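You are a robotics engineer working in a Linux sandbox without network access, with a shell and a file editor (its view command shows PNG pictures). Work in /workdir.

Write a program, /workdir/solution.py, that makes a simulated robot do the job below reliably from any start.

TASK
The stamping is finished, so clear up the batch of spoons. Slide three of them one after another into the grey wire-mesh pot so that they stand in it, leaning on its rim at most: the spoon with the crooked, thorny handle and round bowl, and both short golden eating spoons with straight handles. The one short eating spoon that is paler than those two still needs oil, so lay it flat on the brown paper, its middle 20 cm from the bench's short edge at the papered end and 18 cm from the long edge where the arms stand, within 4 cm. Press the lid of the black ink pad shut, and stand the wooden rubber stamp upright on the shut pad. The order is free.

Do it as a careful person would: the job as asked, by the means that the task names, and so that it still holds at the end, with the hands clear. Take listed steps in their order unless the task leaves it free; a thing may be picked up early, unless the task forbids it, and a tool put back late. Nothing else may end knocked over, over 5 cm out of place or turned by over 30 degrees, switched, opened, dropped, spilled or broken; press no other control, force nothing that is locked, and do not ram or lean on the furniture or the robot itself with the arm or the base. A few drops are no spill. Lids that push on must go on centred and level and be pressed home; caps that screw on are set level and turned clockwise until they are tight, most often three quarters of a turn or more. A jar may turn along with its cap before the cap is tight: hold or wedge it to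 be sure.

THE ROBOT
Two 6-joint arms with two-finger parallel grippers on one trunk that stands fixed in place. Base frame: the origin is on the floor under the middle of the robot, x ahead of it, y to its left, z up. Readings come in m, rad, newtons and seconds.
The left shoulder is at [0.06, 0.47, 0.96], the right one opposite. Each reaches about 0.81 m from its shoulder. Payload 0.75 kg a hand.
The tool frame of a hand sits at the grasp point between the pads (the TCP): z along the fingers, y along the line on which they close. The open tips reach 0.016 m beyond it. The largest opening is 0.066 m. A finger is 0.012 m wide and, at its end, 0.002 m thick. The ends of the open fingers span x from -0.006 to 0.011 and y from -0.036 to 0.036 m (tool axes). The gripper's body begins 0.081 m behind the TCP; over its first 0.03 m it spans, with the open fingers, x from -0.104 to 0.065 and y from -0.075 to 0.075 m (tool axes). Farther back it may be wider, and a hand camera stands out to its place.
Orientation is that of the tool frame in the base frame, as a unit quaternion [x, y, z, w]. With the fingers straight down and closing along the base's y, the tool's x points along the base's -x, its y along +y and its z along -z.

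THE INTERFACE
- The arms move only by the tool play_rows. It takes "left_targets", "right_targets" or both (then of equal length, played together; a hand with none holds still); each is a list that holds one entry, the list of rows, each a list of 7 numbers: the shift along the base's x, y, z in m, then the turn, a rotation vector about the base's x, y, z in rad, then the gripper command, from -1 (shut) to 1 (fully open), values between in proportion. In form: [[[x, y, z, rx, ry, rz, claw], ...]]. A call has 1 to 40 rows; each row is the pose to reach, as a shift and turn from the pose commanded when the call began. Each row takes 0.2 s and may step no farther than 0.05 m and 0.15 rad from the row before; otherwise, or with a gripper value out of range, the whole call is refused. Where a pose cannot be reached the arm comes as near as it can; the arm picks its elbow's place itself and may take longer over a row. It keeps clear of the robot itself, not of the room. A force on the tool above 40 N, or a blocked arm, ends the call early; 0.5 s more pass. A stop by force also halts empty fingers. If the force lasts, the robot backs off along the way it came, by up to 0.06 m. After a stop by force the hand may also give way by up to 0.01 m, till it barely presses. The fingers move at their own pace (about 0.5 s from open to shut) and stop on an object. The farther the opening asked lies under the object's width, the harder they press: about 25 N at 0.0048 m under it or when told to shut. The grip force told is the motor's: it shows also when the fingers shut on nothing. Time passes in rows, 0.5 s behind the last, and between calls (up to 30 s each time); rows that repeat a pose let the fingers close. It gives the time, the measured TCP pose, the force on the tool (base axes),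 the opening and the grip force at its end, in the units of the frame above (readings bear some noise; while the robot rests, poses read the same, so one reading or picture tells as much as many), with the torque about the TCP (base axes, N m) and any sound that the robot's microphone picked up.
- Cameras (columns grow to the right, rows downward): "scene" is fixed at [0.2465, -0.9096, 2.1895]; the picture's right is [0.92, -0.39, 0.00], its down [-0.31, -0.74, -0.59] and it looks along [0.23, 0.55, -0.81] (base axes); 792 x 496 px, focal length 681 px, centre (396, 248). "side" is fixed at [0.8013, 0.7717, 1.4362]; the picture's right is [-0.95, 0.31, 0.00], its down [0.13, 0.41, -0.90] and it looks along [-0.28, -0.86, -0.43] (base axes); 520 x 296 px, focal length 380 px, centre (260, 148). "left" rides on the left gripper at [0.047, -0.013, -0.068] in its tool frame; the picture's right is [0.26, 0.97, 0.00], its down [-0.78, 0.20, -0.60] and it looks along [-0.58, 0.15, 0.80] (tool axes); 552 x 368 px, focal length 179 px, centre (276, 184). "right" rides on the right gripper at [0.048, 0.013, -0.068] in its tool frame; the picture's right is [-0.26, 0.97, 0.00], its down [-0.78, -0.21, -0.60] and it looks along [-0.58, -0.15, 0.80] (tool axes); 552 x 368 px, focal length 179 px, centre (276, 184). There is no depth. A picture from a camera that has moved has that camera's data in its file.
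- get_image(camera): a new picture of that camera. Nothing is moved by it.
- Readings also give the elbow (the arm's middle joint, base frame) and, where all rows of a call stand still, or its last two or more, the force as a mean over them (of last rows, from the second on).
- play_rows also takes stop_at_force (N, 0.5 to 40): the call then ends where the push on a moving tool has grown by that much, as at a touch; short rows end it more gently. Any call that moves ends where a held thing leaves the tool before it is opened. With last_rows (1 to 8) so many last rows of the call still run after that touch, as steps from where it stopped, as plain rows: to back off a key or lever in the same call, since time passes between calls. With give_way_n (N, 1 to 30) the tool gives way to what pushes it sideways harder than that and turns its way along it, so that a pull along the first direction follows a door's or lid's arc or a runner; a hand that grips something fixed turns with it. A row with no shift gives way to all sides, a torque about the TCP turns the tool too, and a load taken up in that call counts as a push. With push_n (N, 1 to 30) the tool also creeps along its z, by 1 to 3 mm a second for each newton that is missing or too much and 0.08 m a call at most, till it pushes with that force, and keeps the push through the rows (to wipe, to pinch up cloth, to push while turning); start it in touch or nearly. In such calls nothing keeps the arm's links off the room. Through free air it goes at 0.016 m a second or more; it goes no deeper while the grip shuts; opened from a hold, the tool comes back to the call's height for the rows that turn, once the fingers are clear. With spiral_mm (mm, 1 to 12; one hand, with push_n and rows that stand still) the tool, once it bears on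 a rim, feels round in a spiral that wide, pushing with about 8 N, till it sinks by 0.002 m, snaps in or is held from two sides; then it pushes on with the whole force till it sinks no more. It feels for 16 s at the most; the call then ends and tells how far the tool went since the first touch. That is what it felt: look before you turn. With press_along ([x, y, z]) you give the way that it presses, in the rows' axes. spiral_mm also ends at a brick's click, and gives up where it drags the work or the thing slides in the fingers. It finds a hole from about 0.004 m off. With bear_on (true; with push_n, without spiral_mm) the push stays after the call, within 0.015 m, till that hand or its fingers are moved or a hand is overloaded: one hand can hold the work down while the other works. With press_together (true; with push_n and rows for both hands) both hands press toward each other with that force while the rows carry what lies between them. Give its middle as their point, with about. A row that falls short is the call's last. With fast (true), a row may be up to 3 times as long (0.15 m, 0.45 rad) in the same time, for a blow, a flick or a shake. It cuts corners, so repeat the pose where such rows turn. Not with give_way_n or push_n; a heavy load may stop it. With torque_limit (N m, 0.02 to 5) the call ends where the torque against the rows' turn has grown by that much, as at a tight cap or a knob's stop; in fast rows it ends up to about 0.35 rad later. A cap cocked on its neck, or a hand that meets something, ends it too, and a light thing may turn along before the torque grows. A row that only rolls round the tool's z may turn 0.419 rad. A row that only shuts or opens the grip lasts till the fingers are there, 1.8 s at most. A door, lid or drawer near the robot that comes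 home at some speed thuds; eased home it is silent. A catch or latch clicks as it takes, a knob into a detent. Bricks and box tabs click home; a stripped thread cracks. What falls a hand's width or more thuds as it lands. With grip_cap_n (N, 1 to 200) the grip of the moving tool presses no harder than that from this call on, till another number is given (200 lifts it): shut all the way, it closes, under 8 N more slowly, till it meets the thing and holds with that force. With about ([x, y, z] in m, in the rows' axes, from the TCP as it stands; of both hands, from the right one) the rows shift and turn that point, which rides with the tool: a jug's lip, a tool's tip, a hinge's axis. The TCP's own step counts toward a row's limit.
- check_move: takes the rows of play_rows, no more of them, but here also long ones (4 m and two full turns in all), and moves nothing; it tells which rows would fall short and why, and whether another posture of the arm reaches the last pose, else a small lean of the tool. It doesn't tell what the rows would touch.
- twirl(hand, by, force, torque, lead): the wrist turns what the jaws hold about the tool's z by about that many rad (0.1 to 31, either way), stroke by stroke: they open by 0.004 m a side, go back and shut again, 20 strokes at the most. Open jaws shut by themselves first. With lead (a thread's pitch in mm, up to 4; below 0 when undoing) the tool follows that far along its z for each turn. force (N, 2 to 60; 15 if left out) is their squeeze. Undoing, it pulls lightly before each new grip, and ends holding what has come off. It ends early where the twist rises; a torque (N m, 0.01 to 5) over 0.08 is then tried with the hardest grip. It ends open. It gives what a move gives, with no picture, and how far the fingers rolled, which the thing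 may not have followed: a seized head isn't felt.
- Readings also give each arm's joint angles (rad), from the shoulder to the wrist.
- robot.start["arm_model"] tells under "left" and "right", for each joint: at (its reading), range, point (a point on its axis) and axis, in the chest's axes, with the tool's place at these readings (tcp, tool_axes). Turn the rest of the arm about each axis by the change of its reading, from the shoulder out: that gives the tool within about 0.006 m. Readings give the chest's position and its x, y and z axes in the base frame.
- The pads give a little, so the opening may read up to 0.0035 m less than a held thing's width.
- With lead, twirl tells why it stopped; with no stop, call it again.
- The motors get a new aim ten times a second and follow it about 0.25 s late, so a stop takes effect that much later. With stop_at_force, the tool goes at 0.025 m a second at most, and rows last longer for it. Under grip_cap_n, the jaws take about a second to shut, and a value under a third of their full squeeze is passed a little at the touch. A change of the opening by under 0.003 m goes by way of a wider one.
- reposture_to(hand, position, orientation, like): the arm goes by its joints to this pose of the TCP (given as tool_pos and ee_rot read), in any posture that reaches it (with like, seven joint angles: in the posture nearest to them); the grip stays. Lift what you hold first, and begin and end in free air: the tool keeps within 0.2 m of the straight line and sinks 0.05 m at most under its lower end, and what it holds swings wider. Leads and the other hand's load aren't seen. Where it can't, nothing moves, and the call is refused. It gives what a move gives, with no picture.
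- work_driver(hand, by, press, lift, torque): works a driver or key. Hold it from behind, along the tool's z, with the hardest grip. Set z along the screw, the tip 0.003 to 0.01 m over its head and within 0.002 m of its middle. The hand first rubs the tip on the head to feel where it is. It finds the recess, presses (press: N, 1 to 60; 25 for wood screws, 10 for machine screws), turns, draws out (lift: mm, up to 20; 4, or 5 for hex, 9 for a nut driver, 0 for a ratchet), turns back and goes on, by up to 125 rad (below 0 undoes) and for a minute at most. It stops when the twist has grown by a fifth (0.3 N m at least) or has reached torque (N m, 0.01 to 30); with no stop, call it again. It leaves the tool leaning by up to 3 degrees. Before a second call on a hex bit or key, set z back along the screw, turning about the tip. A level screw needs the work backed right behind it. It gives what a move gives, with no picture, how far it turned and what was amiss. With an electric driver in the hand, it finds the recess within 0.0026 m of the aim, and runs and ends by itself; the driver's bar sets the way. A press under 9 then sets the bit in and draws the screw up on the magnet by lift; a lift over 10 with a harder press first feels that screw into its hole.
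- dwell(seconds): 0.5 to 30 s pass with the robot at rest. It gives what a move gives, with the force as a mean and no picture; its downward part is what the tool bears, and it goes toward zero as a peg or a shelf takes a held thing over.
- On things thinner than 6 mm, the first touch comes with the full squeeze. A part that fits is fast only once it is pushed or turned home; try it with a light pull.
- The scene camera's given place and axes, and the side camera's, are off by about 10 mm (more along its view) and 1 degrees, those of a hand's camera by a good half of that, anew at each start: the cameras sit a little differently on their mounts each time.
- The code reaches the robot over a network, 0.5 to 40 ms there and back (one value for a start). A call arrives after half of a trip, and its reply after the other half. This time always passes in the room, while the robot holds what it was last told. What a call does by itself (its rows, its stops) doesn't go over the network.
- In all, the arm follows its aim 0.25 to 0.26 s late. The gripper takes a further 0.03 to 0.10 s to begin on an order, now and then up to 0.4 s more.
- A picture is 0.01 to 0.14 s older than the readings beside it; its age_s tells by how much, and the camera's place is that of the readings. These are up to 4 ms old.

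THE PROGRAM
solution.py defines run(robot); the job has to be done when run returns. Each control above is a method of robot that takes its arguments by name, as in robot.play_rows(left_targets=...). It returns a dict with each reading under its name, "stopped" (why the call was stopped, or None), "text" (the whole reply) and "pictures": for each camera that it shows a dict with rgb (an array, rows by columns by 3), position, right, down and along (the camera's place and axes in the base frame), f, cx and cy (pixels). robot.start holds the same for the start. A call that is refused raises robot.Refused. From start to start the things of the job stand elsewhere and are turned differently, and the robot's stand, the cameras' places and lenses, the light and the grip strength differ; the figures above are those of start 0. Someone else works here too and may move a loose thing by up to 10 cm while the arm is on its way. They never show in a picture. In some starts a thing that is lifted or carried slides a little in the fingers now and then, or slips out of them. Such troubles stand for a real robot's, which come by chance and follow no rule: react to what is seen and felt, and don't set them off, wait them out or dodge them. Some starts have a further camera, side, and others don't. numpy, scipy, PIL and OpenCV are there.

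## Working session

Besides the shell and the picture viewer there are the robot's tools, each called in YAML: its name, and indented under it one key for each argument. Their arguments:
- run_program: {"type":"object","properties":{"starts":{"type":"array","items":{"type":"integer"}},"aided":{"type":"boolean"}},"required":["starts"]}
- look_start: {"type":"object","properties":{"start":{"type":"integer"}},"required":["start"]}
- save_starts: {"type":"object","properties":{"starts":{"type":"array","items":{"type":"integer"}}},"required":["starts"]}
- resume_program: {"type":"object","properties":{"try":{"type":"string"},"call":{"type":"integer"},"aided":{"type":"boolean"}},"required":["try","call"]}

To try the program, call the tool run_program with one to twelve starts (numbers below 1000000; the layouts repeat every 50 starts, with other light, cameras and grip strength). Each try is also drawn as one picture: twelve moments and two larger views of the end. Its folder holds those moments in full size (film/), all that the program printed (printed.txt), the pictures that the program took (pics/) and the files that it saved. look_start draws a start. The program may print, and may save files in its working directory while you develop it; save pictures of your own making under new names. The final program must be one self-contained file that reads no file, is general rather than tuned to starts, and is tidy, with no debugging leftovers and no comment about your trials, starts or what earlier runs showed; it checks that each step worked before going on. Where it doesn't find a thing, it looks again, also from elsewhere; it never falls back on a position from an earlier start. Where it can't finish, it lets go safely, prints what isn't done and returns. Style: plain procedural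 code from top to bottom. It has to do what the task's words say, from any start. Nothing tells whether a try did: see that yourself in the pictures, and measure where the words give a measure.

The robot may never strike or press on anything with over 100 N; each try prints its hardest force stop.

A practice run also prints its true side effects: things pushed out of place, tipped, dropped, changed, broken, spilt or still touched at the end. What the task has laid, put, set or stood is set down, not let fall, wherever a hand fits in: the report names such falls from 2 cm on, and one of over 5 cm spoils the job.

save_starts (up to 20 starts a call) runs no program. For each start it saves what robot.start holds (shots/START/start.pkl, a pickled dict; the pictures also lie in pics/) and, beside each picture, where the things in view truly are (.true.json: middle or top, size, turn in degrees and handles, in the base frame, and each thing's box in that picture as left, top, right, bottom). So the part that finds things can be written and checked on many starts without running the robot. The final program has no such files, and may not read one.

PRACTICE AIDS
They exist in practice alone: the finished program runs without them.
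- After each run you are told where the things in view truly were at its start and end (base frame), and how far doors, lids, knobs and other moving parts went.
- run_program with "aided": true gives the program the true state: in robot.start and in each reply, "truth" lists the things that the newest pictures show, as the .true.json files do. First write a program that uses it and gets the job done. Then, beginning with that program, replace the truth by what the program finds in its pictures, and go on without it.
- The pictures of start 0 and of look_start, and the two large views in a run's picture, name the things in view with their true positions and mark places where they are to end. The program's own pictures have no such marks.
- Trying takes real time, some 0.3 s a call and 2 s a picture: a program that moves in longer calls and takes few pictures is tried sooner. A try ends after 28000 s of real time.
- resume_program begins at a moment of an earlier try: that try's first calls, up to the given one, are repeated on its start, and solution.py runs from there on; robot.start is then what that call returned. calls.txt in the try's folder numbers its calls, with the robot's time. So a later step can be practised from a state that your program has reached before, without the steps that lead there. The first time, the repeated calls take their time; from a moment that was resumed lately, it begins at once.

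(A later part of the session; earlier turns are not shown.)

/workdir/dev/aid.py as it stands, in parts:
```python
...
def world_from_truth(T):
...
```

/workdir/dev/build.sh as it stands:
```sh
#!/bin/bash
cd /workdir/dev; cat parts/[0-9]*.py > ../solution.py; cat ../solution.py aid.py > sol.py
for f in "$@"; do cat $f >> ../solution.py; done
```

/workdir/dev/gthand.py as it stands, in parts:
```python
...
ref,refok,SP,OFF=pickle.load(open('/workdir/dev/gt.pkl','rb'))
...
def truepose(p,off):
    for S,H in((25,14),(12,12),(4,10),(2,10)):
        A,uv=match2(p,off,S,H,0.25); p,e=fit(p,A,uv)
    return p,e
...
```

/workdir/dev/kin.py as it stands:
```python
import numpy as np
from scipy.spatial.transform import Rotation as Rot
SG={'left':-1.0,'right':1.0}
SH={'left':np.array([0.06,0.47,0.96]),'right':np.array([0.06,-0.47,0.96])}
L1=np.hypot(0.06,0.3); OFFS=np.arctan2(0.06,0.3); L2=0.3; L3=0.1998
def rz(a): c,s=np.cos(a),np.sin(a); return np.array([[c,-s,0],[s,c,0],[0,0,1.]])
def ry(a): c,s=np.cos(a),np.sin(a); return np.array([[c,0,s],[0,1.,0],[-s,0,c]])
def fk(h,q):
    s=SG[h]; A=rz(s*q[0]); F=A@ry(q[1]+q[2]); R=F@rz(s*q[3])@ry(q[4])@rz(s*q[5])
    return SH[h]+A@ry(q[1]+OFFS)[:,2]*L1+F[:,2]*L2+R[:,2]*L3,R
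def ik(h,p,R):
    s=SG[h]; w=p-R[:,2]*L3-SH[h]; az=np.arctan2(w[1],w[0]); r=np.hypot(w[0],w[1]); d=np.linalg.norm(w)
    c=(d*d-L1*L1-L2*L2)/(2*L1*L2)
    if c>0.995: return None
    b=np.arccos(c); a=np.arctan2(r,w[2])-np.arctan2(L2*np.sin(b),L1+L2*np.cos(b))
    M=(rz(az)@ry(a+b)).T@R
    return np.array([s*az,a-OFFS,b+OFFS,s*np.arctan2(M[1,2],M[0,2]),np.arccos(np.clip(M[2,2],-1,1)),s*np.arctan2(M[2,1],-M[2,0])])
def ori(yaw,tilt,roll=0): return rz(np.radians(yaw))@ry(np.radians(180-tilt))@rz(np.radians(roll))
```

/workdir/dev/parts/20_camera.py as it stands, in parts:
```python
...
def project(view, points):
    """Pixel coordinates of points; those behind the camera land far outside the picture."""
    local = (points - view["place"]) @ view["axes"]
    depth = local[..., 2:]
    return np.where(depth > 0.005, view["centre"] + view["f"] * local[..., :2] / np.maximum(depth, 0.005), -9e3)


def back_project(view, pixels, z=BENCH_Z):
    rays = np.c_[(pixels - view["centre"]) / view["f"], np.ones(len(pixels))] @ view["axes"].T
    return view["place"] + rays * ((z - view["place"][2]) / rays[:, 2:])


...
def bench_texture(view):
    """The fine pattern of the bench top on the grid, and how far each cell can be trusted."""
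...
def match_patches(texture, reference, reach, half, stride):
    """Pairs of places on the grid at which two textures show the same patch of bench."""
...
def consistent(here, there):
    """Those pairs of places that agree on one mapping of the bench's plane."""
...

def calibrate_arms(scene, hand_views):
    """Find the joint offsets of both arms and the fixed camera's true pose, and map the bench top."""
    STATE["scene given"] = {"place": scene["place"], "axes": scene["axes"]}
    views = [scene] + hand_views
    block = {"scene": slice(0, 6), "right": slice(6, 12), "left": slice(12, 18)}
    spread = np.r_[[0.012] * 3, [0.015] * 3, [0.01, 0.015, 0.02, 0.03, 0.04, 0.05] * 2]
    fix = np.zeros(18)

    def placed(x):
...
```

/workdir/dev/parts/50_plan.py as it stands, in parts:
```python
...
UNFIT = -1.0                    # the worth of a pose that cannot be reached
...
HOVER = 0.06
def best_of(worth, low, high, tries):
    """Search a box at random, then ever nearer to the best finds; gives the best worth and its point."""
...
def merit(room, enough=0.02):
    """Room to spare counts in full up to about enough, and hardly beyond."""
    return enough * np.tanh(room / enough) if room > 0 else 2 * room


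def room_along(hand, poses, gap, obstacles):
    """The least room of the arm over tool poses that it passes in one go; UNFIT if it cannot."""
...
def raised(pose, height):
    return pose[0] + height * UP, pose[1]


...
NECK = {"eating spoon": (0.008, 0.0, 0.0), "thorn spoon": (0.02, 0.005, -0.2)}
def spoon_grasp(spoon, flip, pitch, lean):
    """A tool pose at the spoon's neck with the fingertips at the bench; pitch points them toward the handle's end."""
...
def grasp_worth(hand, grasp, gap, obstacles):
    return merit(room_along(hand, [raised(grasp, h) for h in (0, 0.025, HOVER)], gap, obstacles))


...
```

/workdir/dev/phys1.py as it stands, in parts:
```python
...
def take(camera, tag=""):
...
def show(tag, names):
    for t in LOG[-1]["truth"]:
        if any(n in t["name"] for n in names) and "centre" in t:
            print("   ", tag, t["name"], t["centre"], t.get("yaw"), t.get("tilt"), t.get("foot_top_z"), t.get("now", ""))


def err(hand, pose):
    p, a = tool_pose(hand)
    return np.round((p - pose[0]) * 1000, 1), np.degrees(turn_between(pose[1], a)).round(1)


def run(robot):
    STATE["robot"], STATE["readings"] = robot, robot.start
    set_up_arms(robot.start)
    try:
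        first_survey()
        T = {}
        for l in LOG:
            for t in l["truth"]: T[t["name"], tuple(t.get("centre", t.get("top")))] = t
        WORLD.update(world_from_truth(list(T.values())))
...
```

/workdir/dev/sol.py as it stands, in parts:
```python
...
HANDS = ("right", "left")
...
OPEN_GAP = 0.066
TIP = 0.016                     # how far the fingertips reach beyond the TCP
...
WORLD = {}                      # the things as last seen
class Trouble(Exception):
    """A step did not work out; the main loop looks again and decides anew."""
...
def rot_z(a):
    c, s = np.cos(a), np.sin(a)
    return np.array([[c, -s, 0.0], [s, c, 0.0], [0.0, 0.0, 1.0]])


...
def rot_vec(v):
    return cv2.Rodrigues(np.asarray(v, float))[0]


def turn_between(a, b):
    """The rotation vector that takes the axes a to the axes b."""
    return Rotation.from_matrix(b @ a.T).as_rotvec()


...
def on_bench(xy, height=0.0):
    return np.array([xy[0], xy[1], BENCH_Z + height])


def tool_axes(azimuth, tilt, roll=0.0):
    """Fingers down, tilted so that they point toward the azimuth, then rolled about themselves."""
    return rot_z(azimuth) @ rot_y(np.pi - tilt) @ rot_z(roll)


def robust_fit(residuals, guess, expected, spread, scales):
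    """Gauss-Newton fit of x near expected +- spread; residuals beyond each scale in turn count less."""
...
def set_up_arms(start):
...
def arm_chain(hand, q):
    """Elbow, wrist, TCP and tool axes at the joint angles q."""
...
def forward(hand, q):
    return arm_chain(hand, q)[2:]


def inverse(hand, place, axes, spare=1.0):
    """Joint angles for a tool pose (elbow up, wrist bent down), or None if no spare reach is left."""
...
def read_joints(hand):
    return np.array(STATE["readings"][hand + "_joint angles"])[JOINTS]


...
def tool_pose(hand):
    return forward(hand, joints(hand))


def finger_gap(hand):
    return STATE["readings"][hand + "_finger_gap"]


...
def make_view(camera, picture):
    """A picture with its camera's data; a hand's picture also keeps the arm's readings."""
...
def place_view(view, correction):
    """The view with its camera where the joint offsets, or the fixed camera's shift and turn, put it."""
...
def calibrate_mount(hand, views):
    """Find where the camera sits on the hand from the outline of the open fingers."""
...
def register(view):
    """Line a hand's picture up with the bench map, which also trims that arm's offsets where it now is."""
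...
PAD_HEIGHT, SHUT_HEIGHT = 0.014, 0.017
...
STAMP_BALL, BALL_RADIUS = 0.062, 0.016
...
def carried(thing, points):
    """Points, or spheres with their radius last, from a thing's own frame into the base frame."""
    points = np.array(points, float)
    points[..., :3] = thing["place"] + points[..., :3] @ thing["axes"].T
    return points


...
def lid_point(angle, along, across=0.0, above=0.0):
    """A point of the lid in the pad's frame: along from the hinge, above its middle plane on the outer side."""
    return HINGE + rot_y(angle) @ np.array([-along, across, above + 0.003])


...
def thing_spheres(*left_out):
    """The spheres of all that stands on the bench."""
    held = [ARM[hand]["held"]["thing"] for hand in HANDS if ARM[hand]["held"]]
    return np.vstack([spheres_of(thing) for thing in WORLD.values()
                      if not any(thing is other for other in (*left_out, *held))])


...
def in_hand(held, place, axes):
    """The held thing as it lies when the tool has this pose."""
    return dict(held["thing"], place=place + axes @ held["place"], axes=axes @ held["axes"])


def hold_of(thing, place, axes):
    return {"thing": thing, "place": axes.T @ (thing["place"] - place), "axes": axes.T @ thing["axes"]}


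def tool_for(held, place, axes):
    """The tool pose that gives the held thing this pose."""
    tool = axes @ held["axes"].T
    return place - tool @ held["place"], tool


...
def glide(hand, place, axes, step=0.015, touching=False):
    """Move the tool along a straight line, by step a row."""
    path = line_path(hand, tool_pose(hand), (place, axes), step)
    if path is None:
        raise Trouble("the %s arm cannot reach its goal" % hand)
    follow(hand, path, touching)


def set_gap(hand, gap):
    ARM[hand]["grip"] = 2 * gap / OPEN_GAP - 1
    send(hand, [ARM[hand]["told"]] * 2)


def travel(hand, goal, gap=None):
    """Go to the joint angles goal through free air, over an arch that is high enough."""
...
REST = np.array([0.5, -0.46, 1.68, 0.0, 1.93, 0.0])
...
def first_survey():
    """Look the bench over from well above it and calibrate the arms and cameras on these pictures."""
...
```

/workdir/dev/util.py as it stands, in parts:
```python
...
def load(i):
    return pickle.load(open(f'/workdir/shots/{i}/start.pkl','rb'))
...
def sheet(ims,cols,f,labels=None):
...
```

View /workdir/runs/010_start0/film.png

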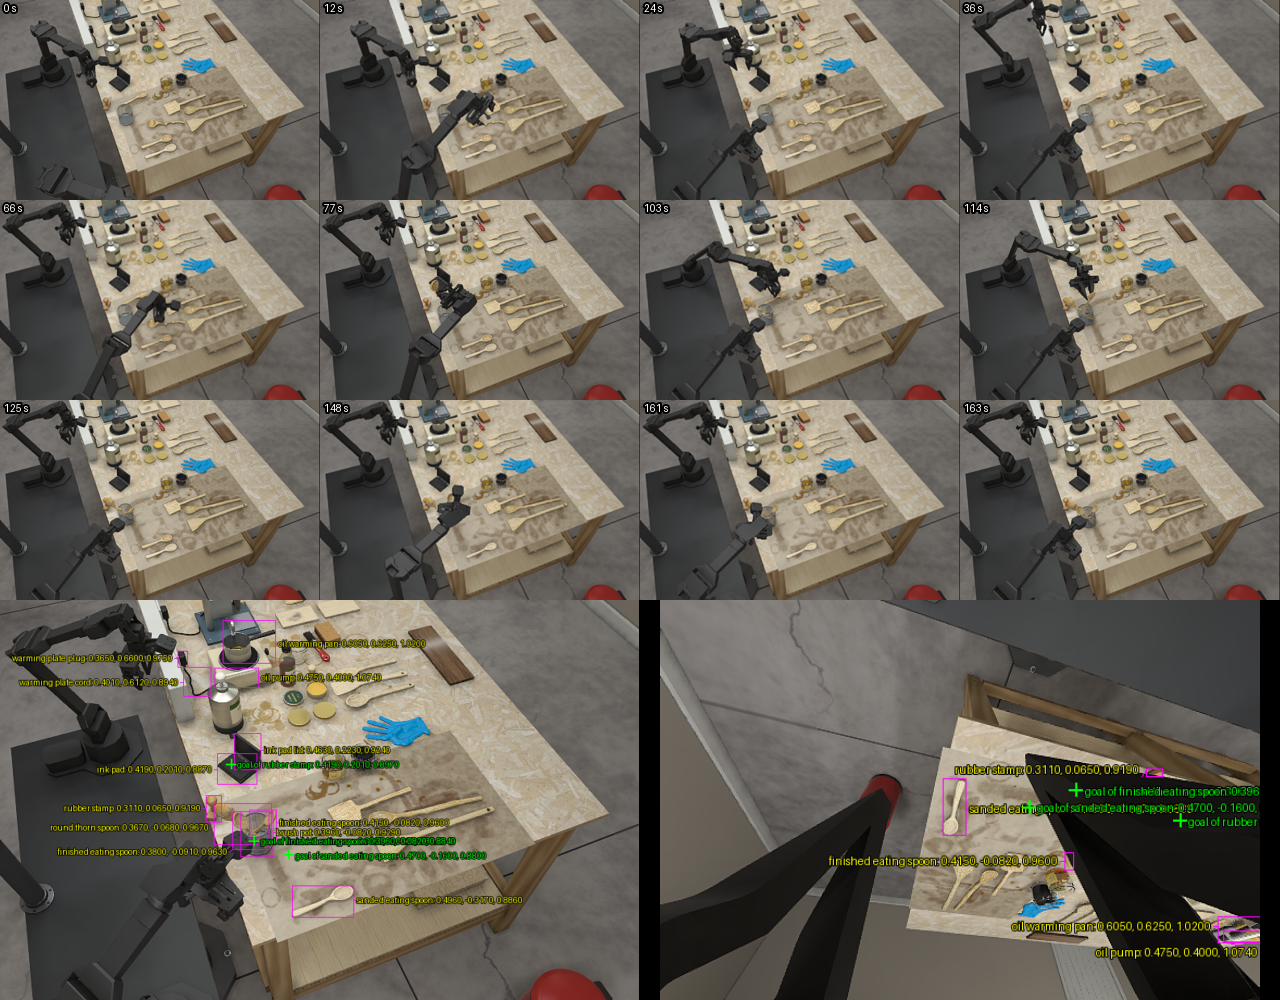

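```bash
cd /workdir/dev; cat > chk.py <<'EOF'
from gthand import *
import sol as S, sys
run=sys.argv[1]; s=int(run.split('start')[1])%50
LOG,ARM,STATE=pickle.load(open(f'../runs/{run}/log.pkl','rb')); S.ARM.update(ARM); S.STATE.update(STATE)
def aspic(v): return dict(rgb=v['rgb'],position=v['place'],right=v['axes'][:,0],down=v['axes'][:,1],along=v['axes'][:,2],f=v['f'],cx=v['centre'][0],cy=v['centre'][1])
for h in S.HANDS: print(h,np.degrees(ARM[h]['usual offset']).round(2),np.degrees(ARM[h]['offset']).round(2),ARM[h]['mount'][0])
for l in LOG:
    v=l['view']; h=v['camera']
    if h=='scene' or l['tag'][:4] in('over','afte','lift'): continue
    p,a=S.forward(h,v['joints']); m=a.T@(v['place']-p)
    w=S.place_view(v,ARM[h]['usual offset'])
    q,e=truepose(aspic(w),OFF[s]); A=np.array([q['right'],q['down'],q['along']]).T
    print(h,l['tag'],'mount',(m*1000).round(1),'n',(e<0.001).sum(),'err',((w['place']-q['position'])*1000).round(1),np.degrees(S.turn_between(A,w['axes'])).round(2),end=' ')
    S.ARM[h]['offset']=ARM[h]['usual offset']; w=S.register(v); print('reg',((w['place']-q['position'])*1000).round(1))
EOF
python chk.py 010_start0; python - <<'EOF'
from util import *
LOG,ARM,STATE=pickle.load(open(f'../runs/010_start0/log.pkl','rb'))
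print([(i,l['view']['camera'],l['tag']) for i,l in enumerate(LOG)][9:])
sheet([LOG[i]['view']['rgb'] for i in (9,10,16,17,23,24)],2,'/tmp/a.png')
EOF
```

```text
right [-0.89 -1.02  0.46  1.16  0.91 -2.85] [-1.19 -0.97  0.83  1.12  1.17 -2.71] [ 0.048   0.0153 -0.0602]
left [-0.05 -0.43 -0.32  0.95 -0.07  2.66] [ 0.07 -0.28 -0.3   0.86 -0.09  2.35] [ 0.0508 -0.0133 -0.0649]
right  mount [ 47.6  11.3 -67. ] n 131 err [-0.6 -3.3  6.2] [-0.18  0.25 -0.55] reg [-0.8 -2.8  6. ]
right  mount [ 48.5  14.3 -68.3] n 121 err [ 0.3 -5.8  5.9] [ 0.3  -0.52 -0.31] reg [ 0.8 -5.3  4.1]
right  mount [ 48.5  11.6 -66.3] n 151 err [-6.2 -5.8  6.2] [-0.25 -0.1  -1.23] reg [-4.3 -7.7  5. ]
right  mount [ 46.7  11.6 -68.2] n 71 err [-6.9 -2.5  2.1] [ 0.25  0.24 -0.59] reg [-6.3 -2.6  1.6]
left  mount [ 47.9 -12.5 -67.2] n 74 err [3.2 1.8 5.3] [ 0.05  0.21 -0.72] reg [3.4 1.7 5.4]
left  mount [ 46.9 -13.2 -67.5] n 130 err [ 0.9 -0.4  4.3] [-0.27 -0.48 -0.18] reg [ 0.6 -0.3  4.5]
left  mount [ 47.2 -13.5 -67.2] n 240 err [ 1.4 -0.8  5.3] [ 0.2  -0.31  0.12] reg [ 2.3 -0.1  4.9]
left  mount [ 48.  -12.4 -67.2] n 38 err [-0.2 -1.2  1. ] [-0.12  0.05  0.12] reg [-0.9 -1.2  1. ]
right hover thorn spoon mount [ 46.1  12.3 -67.4] n 99 err [ 1.9 -2.2  5.9] [ 0.35  0.15 -0.86] reg [ 3.5 -4.3  2.4]
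left hover golden spoon 1 mount [ 47.8 -12.3 -67.4] n 109 err [ 3.1 -1.8  2.6] [-0.28 -0.29 -0.13] reg [ 2.3 -2.3  0.8]
right hover golden spoon 2 mount [ 46.   11.3 -66.8] n 128 err [ 3.1 -2.5  4.7] [ 0.25  0.11 -0.29] reg [ 2.9 -2.9  3.8]
[(9, 'right', 'hover thorn spoon'), (10, 'right', 'lifted thorn spoon'), (11, 'right', 'over thorn spoon'), (12, 'left', 'over thorn spoon'), (13, 'scene', 'over thorn spoon'), (14, 'right', 'after thorn spoon'), (15, 'scene', 'after thorn spoon'), (16, 'left', 'hover golden spoon 1'), (17, 'left', 'lifted golden spoon 1'), (18, 'left', 'over golden spoon 1'), (19, 'right', 'over golden spoon 1'), (20, 'scene', 'over golden spoon 1'), (21, 'left', 'after golden spoon 1'), (22, 'scene', 'after golden spoon 1'), (23, 'right', 'hover golden spoon 2'), (24, 'right', 'lifted golden spoon 2'), (25, 'right', 'over golden spoon 2'), (26, 'left', 'over golden spoon 2'), (27, 'scene', 'over golden spoon 2'), (28, 'right', 'after golden spoon 2'), (29, 'scene', 'after golden spoon 2')]
```

View /tmp/a.png

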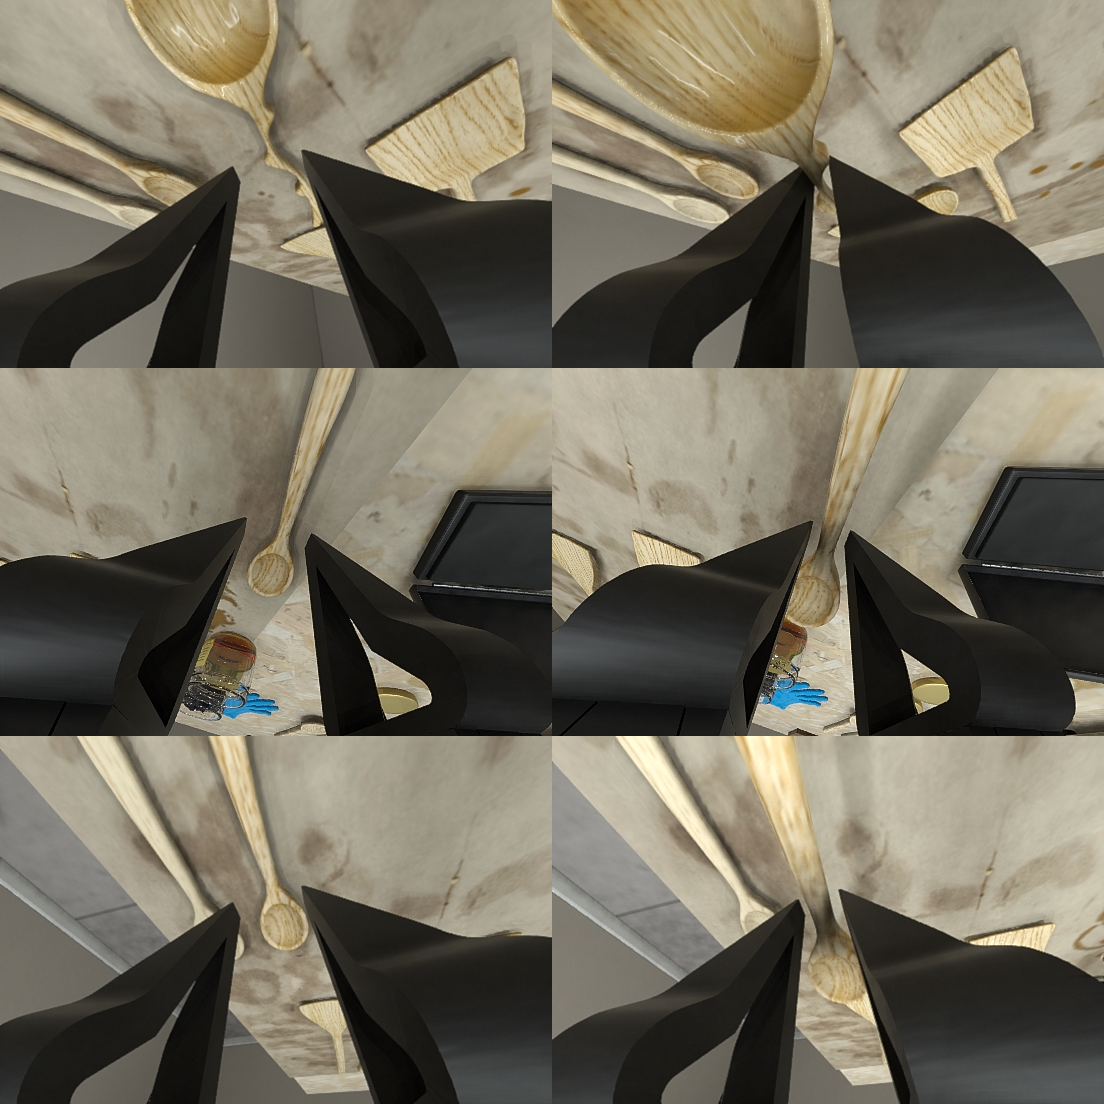

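```bash
cd /workdir/dev; python - <<'EOF'
from util import *
import sol as S
from scipy.spatial.transform import Rotation as R
st,LOG,MOV=pickle.load(open(f'../runs/005_start0/log.pkl','rb'))
S.STATE['readings']=st; S.set_up_arms(st)
for c,p,r in [(h,st['pictures'][h],st) for h in S.HANDS]+LOG[:8]+LOG[20:24]:
    q=np.array(r[c+'_joint angles'])[S.JOINTS]; P,A=S.forward(c,q)
    At=R.from_quat(r[c+'_ee_rot']).as_matrix(); C=np.array([p['right'],p['down'],p['along']]).T
    print(c,'fk-read',((P-r[c+'_tool_pos'])*1000).round(1),(S.turn_between(At,A)*1000).round(1),'mount',(At.T@(p['position']-r[c+'_tool_pos'])*1000).round(1),(R.from_matrix(At.T@C).as_rotvec()*1000).round(0))
print(st['right_joint angles'],st['right_tool_pos'],st['pictures']['right']['position'],st['pictures']['right'].keys())
EOF
grep -n "play_rows\|dwell\|get_image" ../runs/005_start0/solution.py; sed -n 1,30p ../runs/010_start0/calls.txt | cut -c1-150
```

```text
right fk-read [-0.1  0.3 -0.2] [-0.8 -0.6 -0.3] mount [ 46.6  11.6 -67.7] [-449. -586. 1758.]
left fk-read [-0.   0.4  0.2] [ 1.   1.2 -1. ] mount [ 47.7 -12.1 -67.3] [-544. -419. 1264.]
right fk-read [0.1 0.2 0.3] [ 0.9 -1.1  0.8] mount [ 48.7  12.8 -67.6] [-448. -581. 1758.]
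right fk-read [ 0.4 -0.1 -0.1] [-1.8  1.3  1.6] mount [ 47.9  11.3 -67.9] [-448. -581. 1759.]
right fk-read [0.  0.2 0.2] [ 0.5 -0.3  0.9] mount [ 46.2  12.6 -67.7] [-448. -583. 1758.]
right fk-read [-0.   0.5 -0.3] [0.1 2.9 1.5] mount [ 46.6  10.8 -67.5] [-448. -582. 1758.]
right fk-read [0.5 0.1 0.3] [ 0.6 -0.9  0.6] mount [ 46.1  12.6 -67.6] [-449. -582. 1759.]
right fk-read [-0.1  0.3 -0. ] [-0.4 -0.9  1.1] mount [ 48.   11.3 -67.8] [-448. -583. 1757.]
right fk-read [ 0.2  0.5 -0.1] [ 0.2 -0.   0.9] mount [ 46.4  11.4 -67.5] [-448. -585. 1758.]
right fk-read [-0.1  0.7 -0.9] [-2.5  2.  -0. ] mount [ 47.1  11.3 -67.1] [-447. -585. 1758.]
left fk-read [0.2 0.3 0.2] [ 1.8  0.1 -0.1] mount [ 47.7 -12.7 -67.6] [-544. -418. 1264.]
left fk-read [0.  0.2 0.1] [ 0.4 -1.1 -1.5] mount [ 47.8 -13.6 -67.4] [-545. -418. 1264.]
left fk-read [ 0.5  0.3 -0.6] [-0.8  0.3 -1.1] mount [ 47.3 -11.8 -67.6] [-542. -418. 1263.]
left fk-read [ 0.5  0.5 -0.1] [ 0.3  0.9 -1.6] mount [ 47.4 -11.9 -67.8] [-543. -419. 1264.]
[-0.749, -0.271, 0.0, 1.686, -0.002, 1.754, -0.749] [0.2562, -0.6529, 1.1119] [ 0.2111 -0.6425  1.1808] dict_keys(['position', 'right', 'down', 'along', 'f', 'cx', 'cy', 'age_s', 'rgb'])
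27:            r=robot.play_rows(**{h+'_targets':[rows]}); st.update(r); cmd[h]=poses[k:k+40][-1]
37:        r=robot.get_image(camera=c); LOG.append((c,r['pictures'][c],{k:v for k,v in st.items() if k not in('pictures','truth')}))
1 3.9 s play_rows
2 3.9 s get_image
3 6.7 s play_rows
4 9.4 s play_rows
5 9.4 s get_image
6 12.4 s play_rows
7 13.8 s play_rows
8 13.8 s get_image
9 16.7 s play_rows
10 17.6 s play_rows
11 17.6 s get_image
12 19.2 s play_rows
13 21.7 s play_rows
14 21.7 s get_image
15 24.4 s play_rows
16 27.3 s play_rows
17 27.4 s get_image
18 30.3 s play_rows
19 31.6 s play_rows
20 31.6 s get_image
21 34.4 s play_rows
22 35.5 s play_rows
23 35.5 s get_image
24 37.0 s play_rows
25 37.4 s get_image
26 66.3 s play_rows
27 66.3 s get_image
28 67.5 s play_rows
29 68.4 s play_rows
30 69.7 s play_rows
```

```bash
cd /workdir/dev; cat > fit2.py <<'EOF'
from util import *
import sol as S
from scipy.optimize import least_squares
D=pickle.load(open('hand_gt.pkl','rb'))
def grav(h,q):
    e,w,p,a=S.arm_chain(h,q); sh=S.ARM[h]['shoulder']; ax=S.rot_z(S.ARM[h]['mirror']*q[0])[:,1]
    fore=(w-e)/0.3; g=np.array([0,0,-9.81]); ch=w+0.09*a[:,2]-0.01*a[:,0]
    parts=[((sh+e)/2,0.8),((e+w)/2,0.75),(ch,0.75)]
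    t=lambda o,axis,ps:sum(np.cross(c-o,m*g)@axis for c,m in ps)
    wax=np.cross(fore,a[:,2]); wax/=np.linalg.norm(wax)
    return np.array([0,t(sh,ax,parts),t(e,ax,parts[1:]),t(w,fore*S.ARM[h]['mirror'],parts[2:]),t(w,wax,parts[2:]),0])
for s in(0,3,8,13):
    st,LOG,MOV=pickle.load(open(f'../runs/005_start{s}/log.pkl','rb'))
    S.STATE['readings']=st; S.set_up_arms(st)
    for h in S.HANDS:
        L=[(p,t,r) for p,t,r,n,_ in D[(s,h)] if n>=90]; V=[]
        for p,t,r in L: S.STATE['readings']=r; V.append(S.make_view(h,p))
        S.calibrate_mount(h,V[:6]); mp,ma=S.ARM[h]['mount']
        G=[grav(h,v['joints']) for v in V]
        def res(x,mask):
            x=x*mask; out=[]
            for v,(p,t,r),g in zip(V,L,G):
                P,A=S.forward(h,v['joints']+x[:6]+g*np.r_[0,x[15:17],x[17],x[17],0])
                out.append(np.r_[(P+x[6:9]+A@(mp+x[9:12])-t['position'])*1000,S.turn_between(np.array([t['right'],t['down'],t['along']]).T,A@S.rot_vec(x[12:15])@ma)*300])
            return np.r_[np.ravel(out),x*30]
        print(s,h,len(V))
        for name,idx in(('off',range(6)),('+base',range(9)),('+mount',[*range(6),*range(9,15)]),('+flex',[*range(6),15,16,17]),('all',range(18))):
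            m=np.zeros(18); m[list(idx)]=1
            f=least_squares(res,np.zeros(18),args=(m,),loss='soft_l1'); r=f.fun[:-18].reshape(-1,6)
            print('   %-7s pos %.2f rot(mrad) %.1f'%(name,1.48*np.median(abs(r[:,:3])),1.48*np.median(abs(r[:,3:]))/0.3),(f.x*1000).round().astype(int)[m>0])
EOF
python fit2.py
```

```text
0 right 17
   off     pos 0.77 rot(mrad) 5.2 [-10  -5   7  19   5 -51]
   +base   pos 0.50 rot(mrad) 4.9 [ -9  -1  -3  19  11 -50  -1  -1  -1]
   +mount  pos 0.65 rot(mrad) 4.6 [-10  -6   6  21   9 -26   0  -1   1   3  -4 -26]
   +flex   pos 0.75 rot(mrad) 5.3 [ -9  -4  18  19   5 -50   0  -3   1]
   all     pos 0.56 rot(mrad) 3.9 [ -6  -2   7  20   9 -24   0  -2   1   0  -1   2   3  -5 -24   0  -2  10]
0 left 17
   off     pos 0.96 rot(mrad) 5.2 [ -1 -12  12  19 -10  51]
   +base   pos 0.82 rot(mrad) 4.8 [ -6  -3 -10  20   1  46  -4   0  -2]
   +mount  pos 0.89 rot(mrad) 4.1 [  0 -12   9  18  -4  26  -1  -1   1   3  -4 -26]
   +flex   pos 0.92 rot(mrad) 4.3 [ -1 -18  41  19 -14  50   1  -8  11]
   all     pos 0.58 rot(mrad) 2.1 [ -6 -12  17  18   2  23  -2  -2  -4  -1  -1   0   3  -3 -23   0  -6  17]
3 right 13
   off     pos 1.67 rot(mrad) 6.6 [-14  16 -29  11  60 -69]
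   +base   pos 1.24 rot(mrad) 4.8 [ -3   6 -13   9  55 -59   5  -3   0]
   +mount  pos 1.50 rot(mrad) 4.8 [-14  14 -25  14  59 -35  -1  -1   0   8   2 -35]
   +flex   pos 1.44 rot(mrad) 5.1 [-14  26 -55  11  59 -69  -1   7   7]
   all     pos 0.98 rot(mrad) 3.9 [ -6   8 -31  14  54 -31   5  -2  -2   0  -1   0   8   2 -31  -1   5  17]
3 left 18
   off     pos 1.04 rot(mrad) 3.5 [  4  14 -20 -15  34 -21]
   +base   pos 0.58 rot(mrad) 2.9 [  6   3   3 -15  23 -20   3  -1   2]
   +mount  pos 0.79 rot(mrad) 2.6 [  5  15 -14 -16  27 -10  -1   1  -2   1   3  10]
   +flex   pos 1.06 rot(mrad) 3.4 [  4  16 -15 -15  33 -21   0  -1   6]
   all     pos 0.60 rot(mrad) 2.4 [  6   3  13 -16  23 -10   2  -1   1  -1   0  -1   1   3  10   0  -3   1]
8 right 17
   off     pos 0.94 rot(mrad) 7.1 [ -6  -9  12  12  -8 -55]
   +base   pos 0.52 rot(mrad) 6.4 [ -6  -5   3  12  -4 -56  -1  -1  -1]
   +mount  pos 0.85 rot(mrad) 5.1 [ -5  -7   7  12   1 -27   0  -2   0  -6 -12 -27]
   +flex   pos 1.04 rot(mrad) 6.6 [ -6 -13   5  11  -8 -55   1   2   4]
   all     pos 0.63 rot(mrad) 4.6 [ -2  -7  23  11  -1 -26   0  -1   0   0  -2   1  -6 -12 -26   0  -5  13]
8 left 18
   off     pos 0.89 rot(mrad) 6.1 [ 15   6 -10 -39  13 -14]
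   +base   pos 0.61 rot(mrad) 5.8 [ 14  -1 -10 -38  19 -16   1  -2  -3]
   +mount  pos 0.68 rot(mrad) 5.3 [ 15   4 -10 -38  15  -7   0   0   1  -3  -1   7]
   +flex   pos 0.93 rot(mrad) 6.4 [ 15  12   6 -39   8 -14  -1  -4  13]
   all     pos 0.53 rot(mrad) 4.5 [ 14   2  -5 -38  17  -8   1  -2  -4   0   0   0  -3  -2   8  -1  -2  17]
13 right 17
   off     pos 0.72 rot(mrad) 2.1 [ -6   0   0   5  11 -24]
   +base   pos 0.38 rot(mrad) 2.0 [  1  -4   7   4   8 -17   3  -2   1]
   +mount  pos 0.73 rot(mrad) 1.4 [ -5   0   2   4   9 -12   0  -1  -1  -4   0 -12]
   +flex   pos 0.69 rot(mrad) 1.9 [ -6   3  -4   5  11 -24   0   1  -1]
   all     pos 0.34 rot(mrad) 1.1 [ 0 -7 14  3  8 -9  3 -1  0  0 -1  0 -3  0 -9  0 -1  1]
13 left 18
   off     pos 0.90 rot(mrad) 2.5 [-12  16 -22  13  49 -22]
   +base   pos 0.36 rot(mrad) 2.1 [ -4   7  -7  11  44 -15   4   1   1]
   +mount  pos 0.97 rot(mrad) 2.8 [-12  18 -21  15  47 -11   0   1  -1  -2  -2  11]
   +flex   pos 0.75 rot(mrad) 2.6 [-12  21 -26  13  50 -22  -1   1  -5]
   all     pos 0.39 rot(mrad) 1.0 [-3  8 -4 13 43 -7  5  2  1  0  0  0 -3 -3  7  0 -1 -2]
```

```bash
cd /workdir/dev; python - <<'EOF'
s=open('parts/20_camera.py').read()
a=s.index('def calibrate_arms'); 
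s=s[:a]+'''OFFSET_SPREAD = np.array([0.01, 0.012, 0.02, 0.025, 0.035, 0.04])    # how far off the joints' readings may be
PLAY = np.array([0.002, 0.002, 0.003, 0.005, 0.005, 0.005])             # and how much that varies between poses


def calibrate_arms(scene, hand_views):
    """Find the joint offsets of both arms and the fixed camera's true pose, and map the bench top."""
    STATE["scene given"] = {"place": scene["place"], "axes": scene["axes"]}
    views = [scene] + hand_views
    spread = np.r_[OFFSET_SPREAD, OFFSET_SPREAD, [0.012] * 3, [0.015] * 3, np.tile(PLAY, len(hand_views))]
    fix = np.zeros(len(spread))

    def placed(x):
        x = x.reshape(-1, 6)
        return [place_view(scene, x[2])] + [place_view(view, x[HANDS.index(view["camera"])] + play)
                                            for view, play in zip(hand_views, x[3:])]

    def misses(x):
        now = placed(x)
        return np.vstack([back_project(now[i], a) - back_project(now[j], b) for i, a, j, b in links])[:, :2]

    for reach, half, stride, scales in ((40, 14, 14, (0.05, 0.02, 0.01, 0.005, 0.003)),
                                        (6, 12, 12, (0.005, 0.003, 0.002)), (3, 10, 10, (0.002, 0.0015, 0.001))):
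        now = placed(fix)
        textures = [bench_texture(view) for view in now]
        links = []
        for j, i in itertools.combinations(range(len(views)), 2):
            here, there = consistent(*match_patches(textures[i], textures[j], reach, half, stride))
            few = slice(None, None, len(here) // 60 + 1)
            if len(here):
                links.append((i, project(now[i], here[few]), j, project(now[j], there[few])))
        for hand in HANDS:
            if sum(len(a) for i, a, _, _ in links if views[i]["camera"] == hand) < 50:
                raise Trouble("the %s hand could not be calibrated on the bench top" % hand)
        fix = robust_fit(misses, fix, 0, spread, scales)
    for hand, offset in zip(HANDS, fix.reshape(-1, 6)):
        ARM[hand]["offset"] = ARM[hand]["usual offset"] = offset
    STATE["scene fix"] = fix[12:18]
    views = placed(fix)
    patterns, trusts = np.array([bench_texture(view) for view in views]).transpose(1, 0, 2, 3)
    STATE["map"] = (patterns * trusts).sum(0) / (trusts.sum(0) + 0.2), trusts.sum(0)
    return views


def register(view):
    """Line a hand's picture up with the bench map, which also trims that arm's offsets where it now is."""
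    arm = ARM[view["camera"]]
    view = place_view(view, arm["offset"])
    here, there = consistent(*match_patches(bench_texture(view), STATE["map"], 4, 9, 6))
    if len(here) >= 25:
        pixels = project(view, here)
        arm["offset"] = robust_fit(lambda x: (back_project(place_view(view, x), pixels) - there)[:, :2],
                                   arm["offset"], arm["usual offset"], PLAY, (0.003, 0.002, 0.0015))
    return place_view(view, arm["offset"])


'''
open('parts/20_camera.py','w').write(s)
s=open('chk.py').read()
s=s.replace("for h in S.HANDS: print(h,","""if len(sys.argv)>2:
    import time; t0=time.time(); V=S.calibrate_arms(LOG[8]['view'],[l['view'] for l in LOG[:8]]); ARM=S.ARM; print(time.time()-t0)
for h in S.HANDS: print(h,""")
s=s.replace("'mount',(m*1000).round(1),","")
s=s.replace("    w=S.place_view(v,ARM[h]['usual offset'])\n","    w=S.place_view(v,ARM[h]['usual offset'])\n    if len(sys.argv)>2 and not l['tag']: w=V[1+[id(a) for a in LOG].index(id(l))]\n")
open('chk.py','w').write(s)
EOF
./build.sh; python chk.py 010_start0 1; python t_cal.py | cut -c1-170 | head -20
```

```text
14.730725049972534
right [-0.74 -0.18  0.45  1.29  0.06 -3.11] [-0.74 -0.18  0.45  1.29  0.06 -3.11] [ 0.048   0.0153 -0.0602]
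left [-0.12 -0.05 -0.01  1.07 -0.53  2.56] [-0.12 -0.05 -0.01  1.07 -0.53  2.56] [ 0.0508 -0.0133 -0.0649]
right  n 131 err [2.3 1.5 0.5] [-0.22  0.14 -0.25] reg [2.4 1.5 0.6]
right  n 121 err [ 2.1 -1.8 -1.2] [ 0.12  0.05 -0.21] reg [ 2.2 -1.8 -1.2]
right  n 149 err [ 0.4 -1.7 -1. ] [ 0.18 -0.02 -0.2 ] reg [ 0.3 -0.9 -0.9]
right  n 71 err [ 0.3 -1.1 -1.8] [ 0.22 -0.13 -0.16] reg [ 0.7 -1.3 -1.8]
left  n 74 err [ 5.4 -0.6  1.1] [-0.02  0.37 -0.23] reg [ 5.4 -0.5  1. ]
left  n 129 err [ 2.5 -1.5 -0.6] [ 0.02  0.04 -0.19] reg [ 2.5 -1.3 -0.4]
left  n 239 err [ 4.  -2.4  0.3] [ 0.11  0.09 -0.22] reg [ 3.8 -2.4  0.4]
left  n 38 err [ 3.9 -1.1 -2. ] [-0.05 -0.08 -0.23] reg [ 3.7 -1.1 -1.9]
right hover thorn spoon n 99 err [ 2.8  0.5 -2.5] [ 0.4   0.24 -0.3 ] reg [ 2.4 -0.9 -0.5]
left hover golden spoon 1 n 107 err [ 4.  -2.1 -2.6] [-0.21 -0.04 -0.12] reg [ 2.8 -1.3 -0.5]
right hover golden spoon 2 n 127 err [ 4.9 -0.2 -2.3] [0.36 0.16 0.1 ] reg [ 3.1 -0.8  0. ]
0 time 0.6 14.1 [-0.0041  0.0017  0.002   0.004  -0.0037  0.0128]
  right 0 [-0.5 -0.1  0.1  0.9  0.6 -2.5] mean [ 0.4  0.4  0.8 -0.1  0.  -0.3] sd [0.7 1.2 0.9 0.3 0.2 0.3] 0.0
  right 1 [-0.5 -0.1  0.1  0.9  0.6 -2.5] mean [ 0.4  0.8  0.5  0.   0.  -0.2] sd [0.5 0.8 0.3 0.1 0.1 0.1] 0.62
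  left 0 [-0.3 -0.8  0.7  1.3 -0.6  2.5] mean [ 1.8  1.5  1.4 -0.1  0.1 -0.1] sd [0.8 0.8 1.  0.2 0.2 0.4] 0.0
  left 1 [-0.3 -0.8  0.7  1.3 -0.6  2.5] mean [ 1.8  1.4  0.8 -0.   0.  -0.2] sd [0.5 0.5 0.3 0.  0.1 0. ] 0.51
3 time 0.6 14.3 [ 0.0029 -0.0097  0.0045 -0.0028  0.0021 -0.0098]
  right 0 [-0.4  0.8 -1.2  0.6  3.8 -3.5] mean [-2.8  1.3 -1.7 -0.2  0.6  0. ] sd [1.6 2.3 1.7 0.4 0.3 0.3] 0.0
  right 1 [-0.4  0.8 -1.2  0.6  3.8 -3.5] mean [-2.6  0.9  0.3  0.1  0.2 -0.1] sd [1.3 1.9 1.2 0.4 0.2 0.1] 0.63
  left 0 [ 0.2 -0.   0.3 -0.7  1.3 -1.6] mean [-2.4  2.5 -1.1 -0.1 -0.1 -0.2] sd [0.7 0.8 0.5 0.2 0.1 0.2] 0.0
  left 1 [ 0.2 -0.   0.3 -0.7  1.3 -1.6] mean [-2.4  2.2 -0.8 -0.1 -0.  -0.2] sd [0.4 0.6 0.3 0.1 0.1 0.1] 0.4
8 time 0.4 14.5 [-0.0046  0.0071  0.0059  0.0177 -0.0088 -0.0047]
  right 0 [-0.1  0.2 -0.6  1.1  0.4 -2.8] mean [ 1.   3.4  0.8  0.4  0.5 -0. ] sd [1.2 1.3 1.  0.5 0.6 0.3] 0.0
  right 1 [-0.1  0.2 -0.6  1.1  0.4 -2.8] mean [1.4 3.1 0.3 0.2 0.3 0. ] sd [1.2 1.3 1.1 0.4 0.3 0.1] 0.41
  left 0 [ 0.6 -0.2  0.3 -2.1  0.3 -1.1] mean [0.  3.5 0.1 0.1 0.1 0.1] sd [1.  1.1 1.4 0.3 0.2 0.3] 0.0
  left 1 [ 0.6 -0.2  0.3 -2.1  0.3 -1.1] mean [ 0.   2.6 -1.   0.   0.1  0. ] sd [0.5 0.4 0.6 0.1 0.1 0. ] 0.53
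13 time 0.6 15.6 [-0.0163  0.0074 -0.0067  0.0167  0.0037  0.0143]
  right 0 [ 0.1 -0.2  0.5  0.2  0.4 -1.2] mean [-2.6  2.1 -1.1 -0.1 -0.   0.2] sd [0.6 0.7 0.5 0.2 0.1 0.1] 0.0
  right 1 [ 0.1 -0.2  0.5  0.2  0.4 -1.2] mean [-2.3  1.8 -1.  -0.1  0.   0.2] sd [0.5 0.6 0.4 0.1 0.1 0. ] 0.61
  left 0 [-0.3  0.4 -0.2  0.4  2.4 -0.5] mean [-3.6  0.  -1.4  0.2 -0.1  0.5] sd [0.6 0.5 0.5 0.2 0.2 0.1] 0.0
  left 1 [-0.3  0.4 -0.2  0.4  2.4 -0.5] mean [-4.  -0.2 -1.1  0.   0.   0.3] sd [0.5 0.4 0.5 0.  0.1 0. ] 0.53
```

```bash
cd /workdir/dev; cat >> parts/50_plan.py <<'EOF'
def way_of_lid(pad, across, azimuth, tilt, roll):
    """Tool poses that bring the shut fingertips down behind the lid and then along its arc onto the pad."""
    axes = tool_axes(azimuth, tilt, roll)
    points = [lid_point(pad["lid"], 0.056, across, 0.026)]
    points += [lid_point(angle, 0.056, across, 0.003 + 0.003 * np.sin(angle)) for angle in np.linspace(pad["lid"], 0, 8)]
    way = [(carried(pad, point) - axes @ (0.0035, 0, TIP), axes) for point in points]
    return [raised(way[0], 0.045)] + way


def plan_lid(pad):
    everything, others = thing_spheres(), thing_spheres(pad)
    plans = []
    for hand in HANDS:
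        def worth(x):
            way = way_of_lid(pad, *x)
            behind = room_along(hand, [way[0], raised(way[1], 0.02), way[1]], 0, everything)
            if behind == UNFIT:
                return 2 * UNFIT
            return merit(behind) + merit(room_along(hand, way[1::2], 0, others)) - 0.02 * x[2] ** 2 - 3 * x[0] ** 2

        value, x = best_of(worth, [-0.04, -np.pi, 0, -np.pi], [0.04, np.pi, 0.7, np.pi], 600)
        plans.append((value, hand, x))
    return max(plans, key=lambda plan: plan[0])


def stamp_grasp(stamp, azimuth, tilt, roll):
    axes = tool_axes(azimuth, tilt, roll)
    return carried(stamp, (0, 0, STAMP_BALL)) - axes @ (0.003, 0, 0.003), axes


def stamp_on_pad(held, yaw):
    return tool_for(held, carried(WORLD["pad"], (0, 0, SHUT_HEIGHT)), rot_z(yaw))


def plan_stamp(stamp):
    obstacles = thing_spheres(stamp)
    plans = []
    for hand in HANDS:
        def worth(x):
            grasp = stamp_grasp(stamp, *x[:3])
            return (grasp_worth(hand, grasp, OPEN_GAP, obstacles) - 0.02 * x[1] ** 2 - 0.05 * grasp[1][2, 1] ** 2
                    + grasp_worth(hand, stamp_on_pad(hold_of(stamp, *grasp), x[3]), OPEN_GAP, obstacles))

        value, x = best_of(worth, [-np.pi, 0, -np.pi, -np.pi], [np.pi, 0.7, np.pi, np.pi], 600)
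        plans.append((value, hand, x))
    return max(plans, key=lambda plan: plan[0])


EOF
python - <<'EOF'
s=open('phys1.py').read()
a=s.index('def run(robot)')
open('devlog.py','w').write(s[:a]+'''
MOVES = []
_follow = follow


def follow(hand, path, touching=False):
    q0, told0, slack0 = read_joints(hand), ARM[hand]["told"].copy(), ARM[hand]["slack"].copy()
    _follow(hand, path, touching)
    MOVES.append(dict(hand=hand, q0=q0, told0=told0, slack0=slack0, path=np.array(path) - ARM[hand]["offset"], q=read_joints(hand), told=ARM[hand]["told"].copy(), slack=ARM[hand]["slack"].copy(), touching=touching))


def dump():
    pickle.dump((LOG, ARM, {k: v for k, v in STATE.items() if k not in ("robot", "readings")}), open("log.pkl", "wb"))
    pickle.dump(MOVES, open("moves.pkl", "wb"))


def begin(robot):
    STATE["robot"], STATE["readings"] = robot, robot.start
    set_up_arms(robot.start)
    first_survey()
    T = {}
    for l in LOG:
        for t in l["truth"]: T[t["name"], tuple(t.get("centre", t.get("top")))] = t
    WORLD.update(world_from_truth(list(T.values())))

''')
EOF
cat > phys2.py <<'EOF'
def run(robot):
    try:
        begin(robot)
        for key, xs in (("golden spoon 2", (-0.07, -0.05, -0.03, -0.015, -0.005, 0.015, 0.025, 0.057)),):
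            spoon = WORLD[key]; hand = "right"
            for i, x in enumerate(xs):
                NECK[spoon["kind"]] = (x, 0, 0)
                grasp = spoon_grasp(spoon, -1, 0, 0)
                if i == 0:
                    travel(hand, inverse(hand, *raised(grasp, HOVER)), 0.05)
                    register(take(hand, "hover " + key))
                    glide(hand, *raised(grasp, 0.025))
                    glide(hand, *raised(grasp, 0.012))
                glide(hand, *raised(grasp, 0.005)); glide(hand, *raised(grasp, 0.005))
                set_gap(hand, 0)
                print(key, x, "gap", finger_gap(hand), *err(hand, grasp))
                set_gap(hand, 0.05)
        glide(hand, *raised(grasp, HOVER)); take(hand, "after"); show("after", ["spoon"])
        # touch the bare bench and the paper
        for xy in (WORLD["golden spoon 2"]["place"][:2] + (-0.165, 0.03), WORLD["golden spoon 2"]["place"][:2] + (-0.05, 0.05)):
            pose = on_bench(xy, TIP), tool_axes(0, 0)
            travel(hand, inverse(hand, *raised(pose, HOVER)), 0.0)
            register(take(hand, "hover touch"))
            out = []
            for z in (0.025, 0.012, 0.007, 0.005, 0.003, 0.001, -0.001, -0.003):
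                glide(hand, *raised(pose, z), touching=z < 0.006); out.append(err(hand, pose)[0][2])
            print("touch", out)
            glide(hand, *raised(pose, HOVER))
        travel(hand, REST, OPEN_GAP)
        pad = WORLD["pad"]
        value, hand, x = plan_lid(pad); print("lid", value, hand, x.round(3))
        way = way_of_lid(pad, *x)
        travel(hand, inverse(hand, *way[0]), 0)
        glide(hand, *way[0]); glide(hand, *way[1])
        for k in range(2, len(way)):
            glide(hand, *way[k], step=0.01, touching=k > 7); take("scene", "lid"); 
            print(k, *err(hand, way[k]), [(t.get("now"), t["centre"]) for t in LOG[-1]["truth"] if "ink pad" in t["name"]], STATE["readings"].get("sound"))
        for dz in (-0.004, -0.008):
            glide(hand, *raised(way[-1], dz), touching=True); take("scene", "lid")
            print(dz, *err(hand, way[-1]), [(t.get("now"), t["centre"]) for t in LOG[-1]["truth"] if "ink pad" in t["name"]], STATE["readings"]["text"][-300:])
        glide(hand, *raised(way[-1], HOVER)); pad["lid"] = 0
        take(hand, "lid shut"); show("lid", ["ink pad"])
        travel(hand, REST, OPEN_GAP); take(hand, "lid shut")
        stamp = WORLD["stamp"]
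        value, hand, x = plan_stamp(stamp); print("stamp", value, hand, x.round(3))
        grasp = stamp_grasp(stamp, *x[:3])
        travel(hand, inverse(hand, *raised(grasp, HOVER)), OPEN_GAP)
        register(take(hand, "hover stamp"))
        for z in (0.025, 0.01, 0): glide(hand, *raised(grasp, z))
        set_gap(hand, 0); print("gap", finger_gap(hand), *err(hand, grasp))
        held = ARM[hand]["held"] = hold_of(stamp, *tool_pose(hand))
        glide(hand, *raised(grasp, 0.04)); take(hand, "lifted stamp")
        goal = stamp_on_pad(held, x[3])
        travel(hand, inverse(hand, *raised(goal, 0.04)))
        take(hand, "over stamp"); take("scene", "over stamp"); show("over", ["stamp"]); print(in_hand(held, *tool_pose(hand))["place"])
        for z in (0.02, 0.008): glide(hand, *raised(goal, z))
        glide(hand, *raised(goal, -0.003), step=0.005, touching=True); print("set", *err(hand, goal))
        ARM[hand]["held"] = None; stamp.update(in_hand(held, *tool_pose(hand)))
        set_gap(hand, OPEN_GAP); glide(hand, *raised(goal, HOVER)); take(hand, "after stamp")
        travel(hand, REST); take(hand, "after stamp"); take("scene", "after stamp")
    except Trouble as e:
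        print("TROUBLE", e)
    dump()
EOF
./build.sh aid.py devlog.py phys2.py
```

```text
(no output)
```

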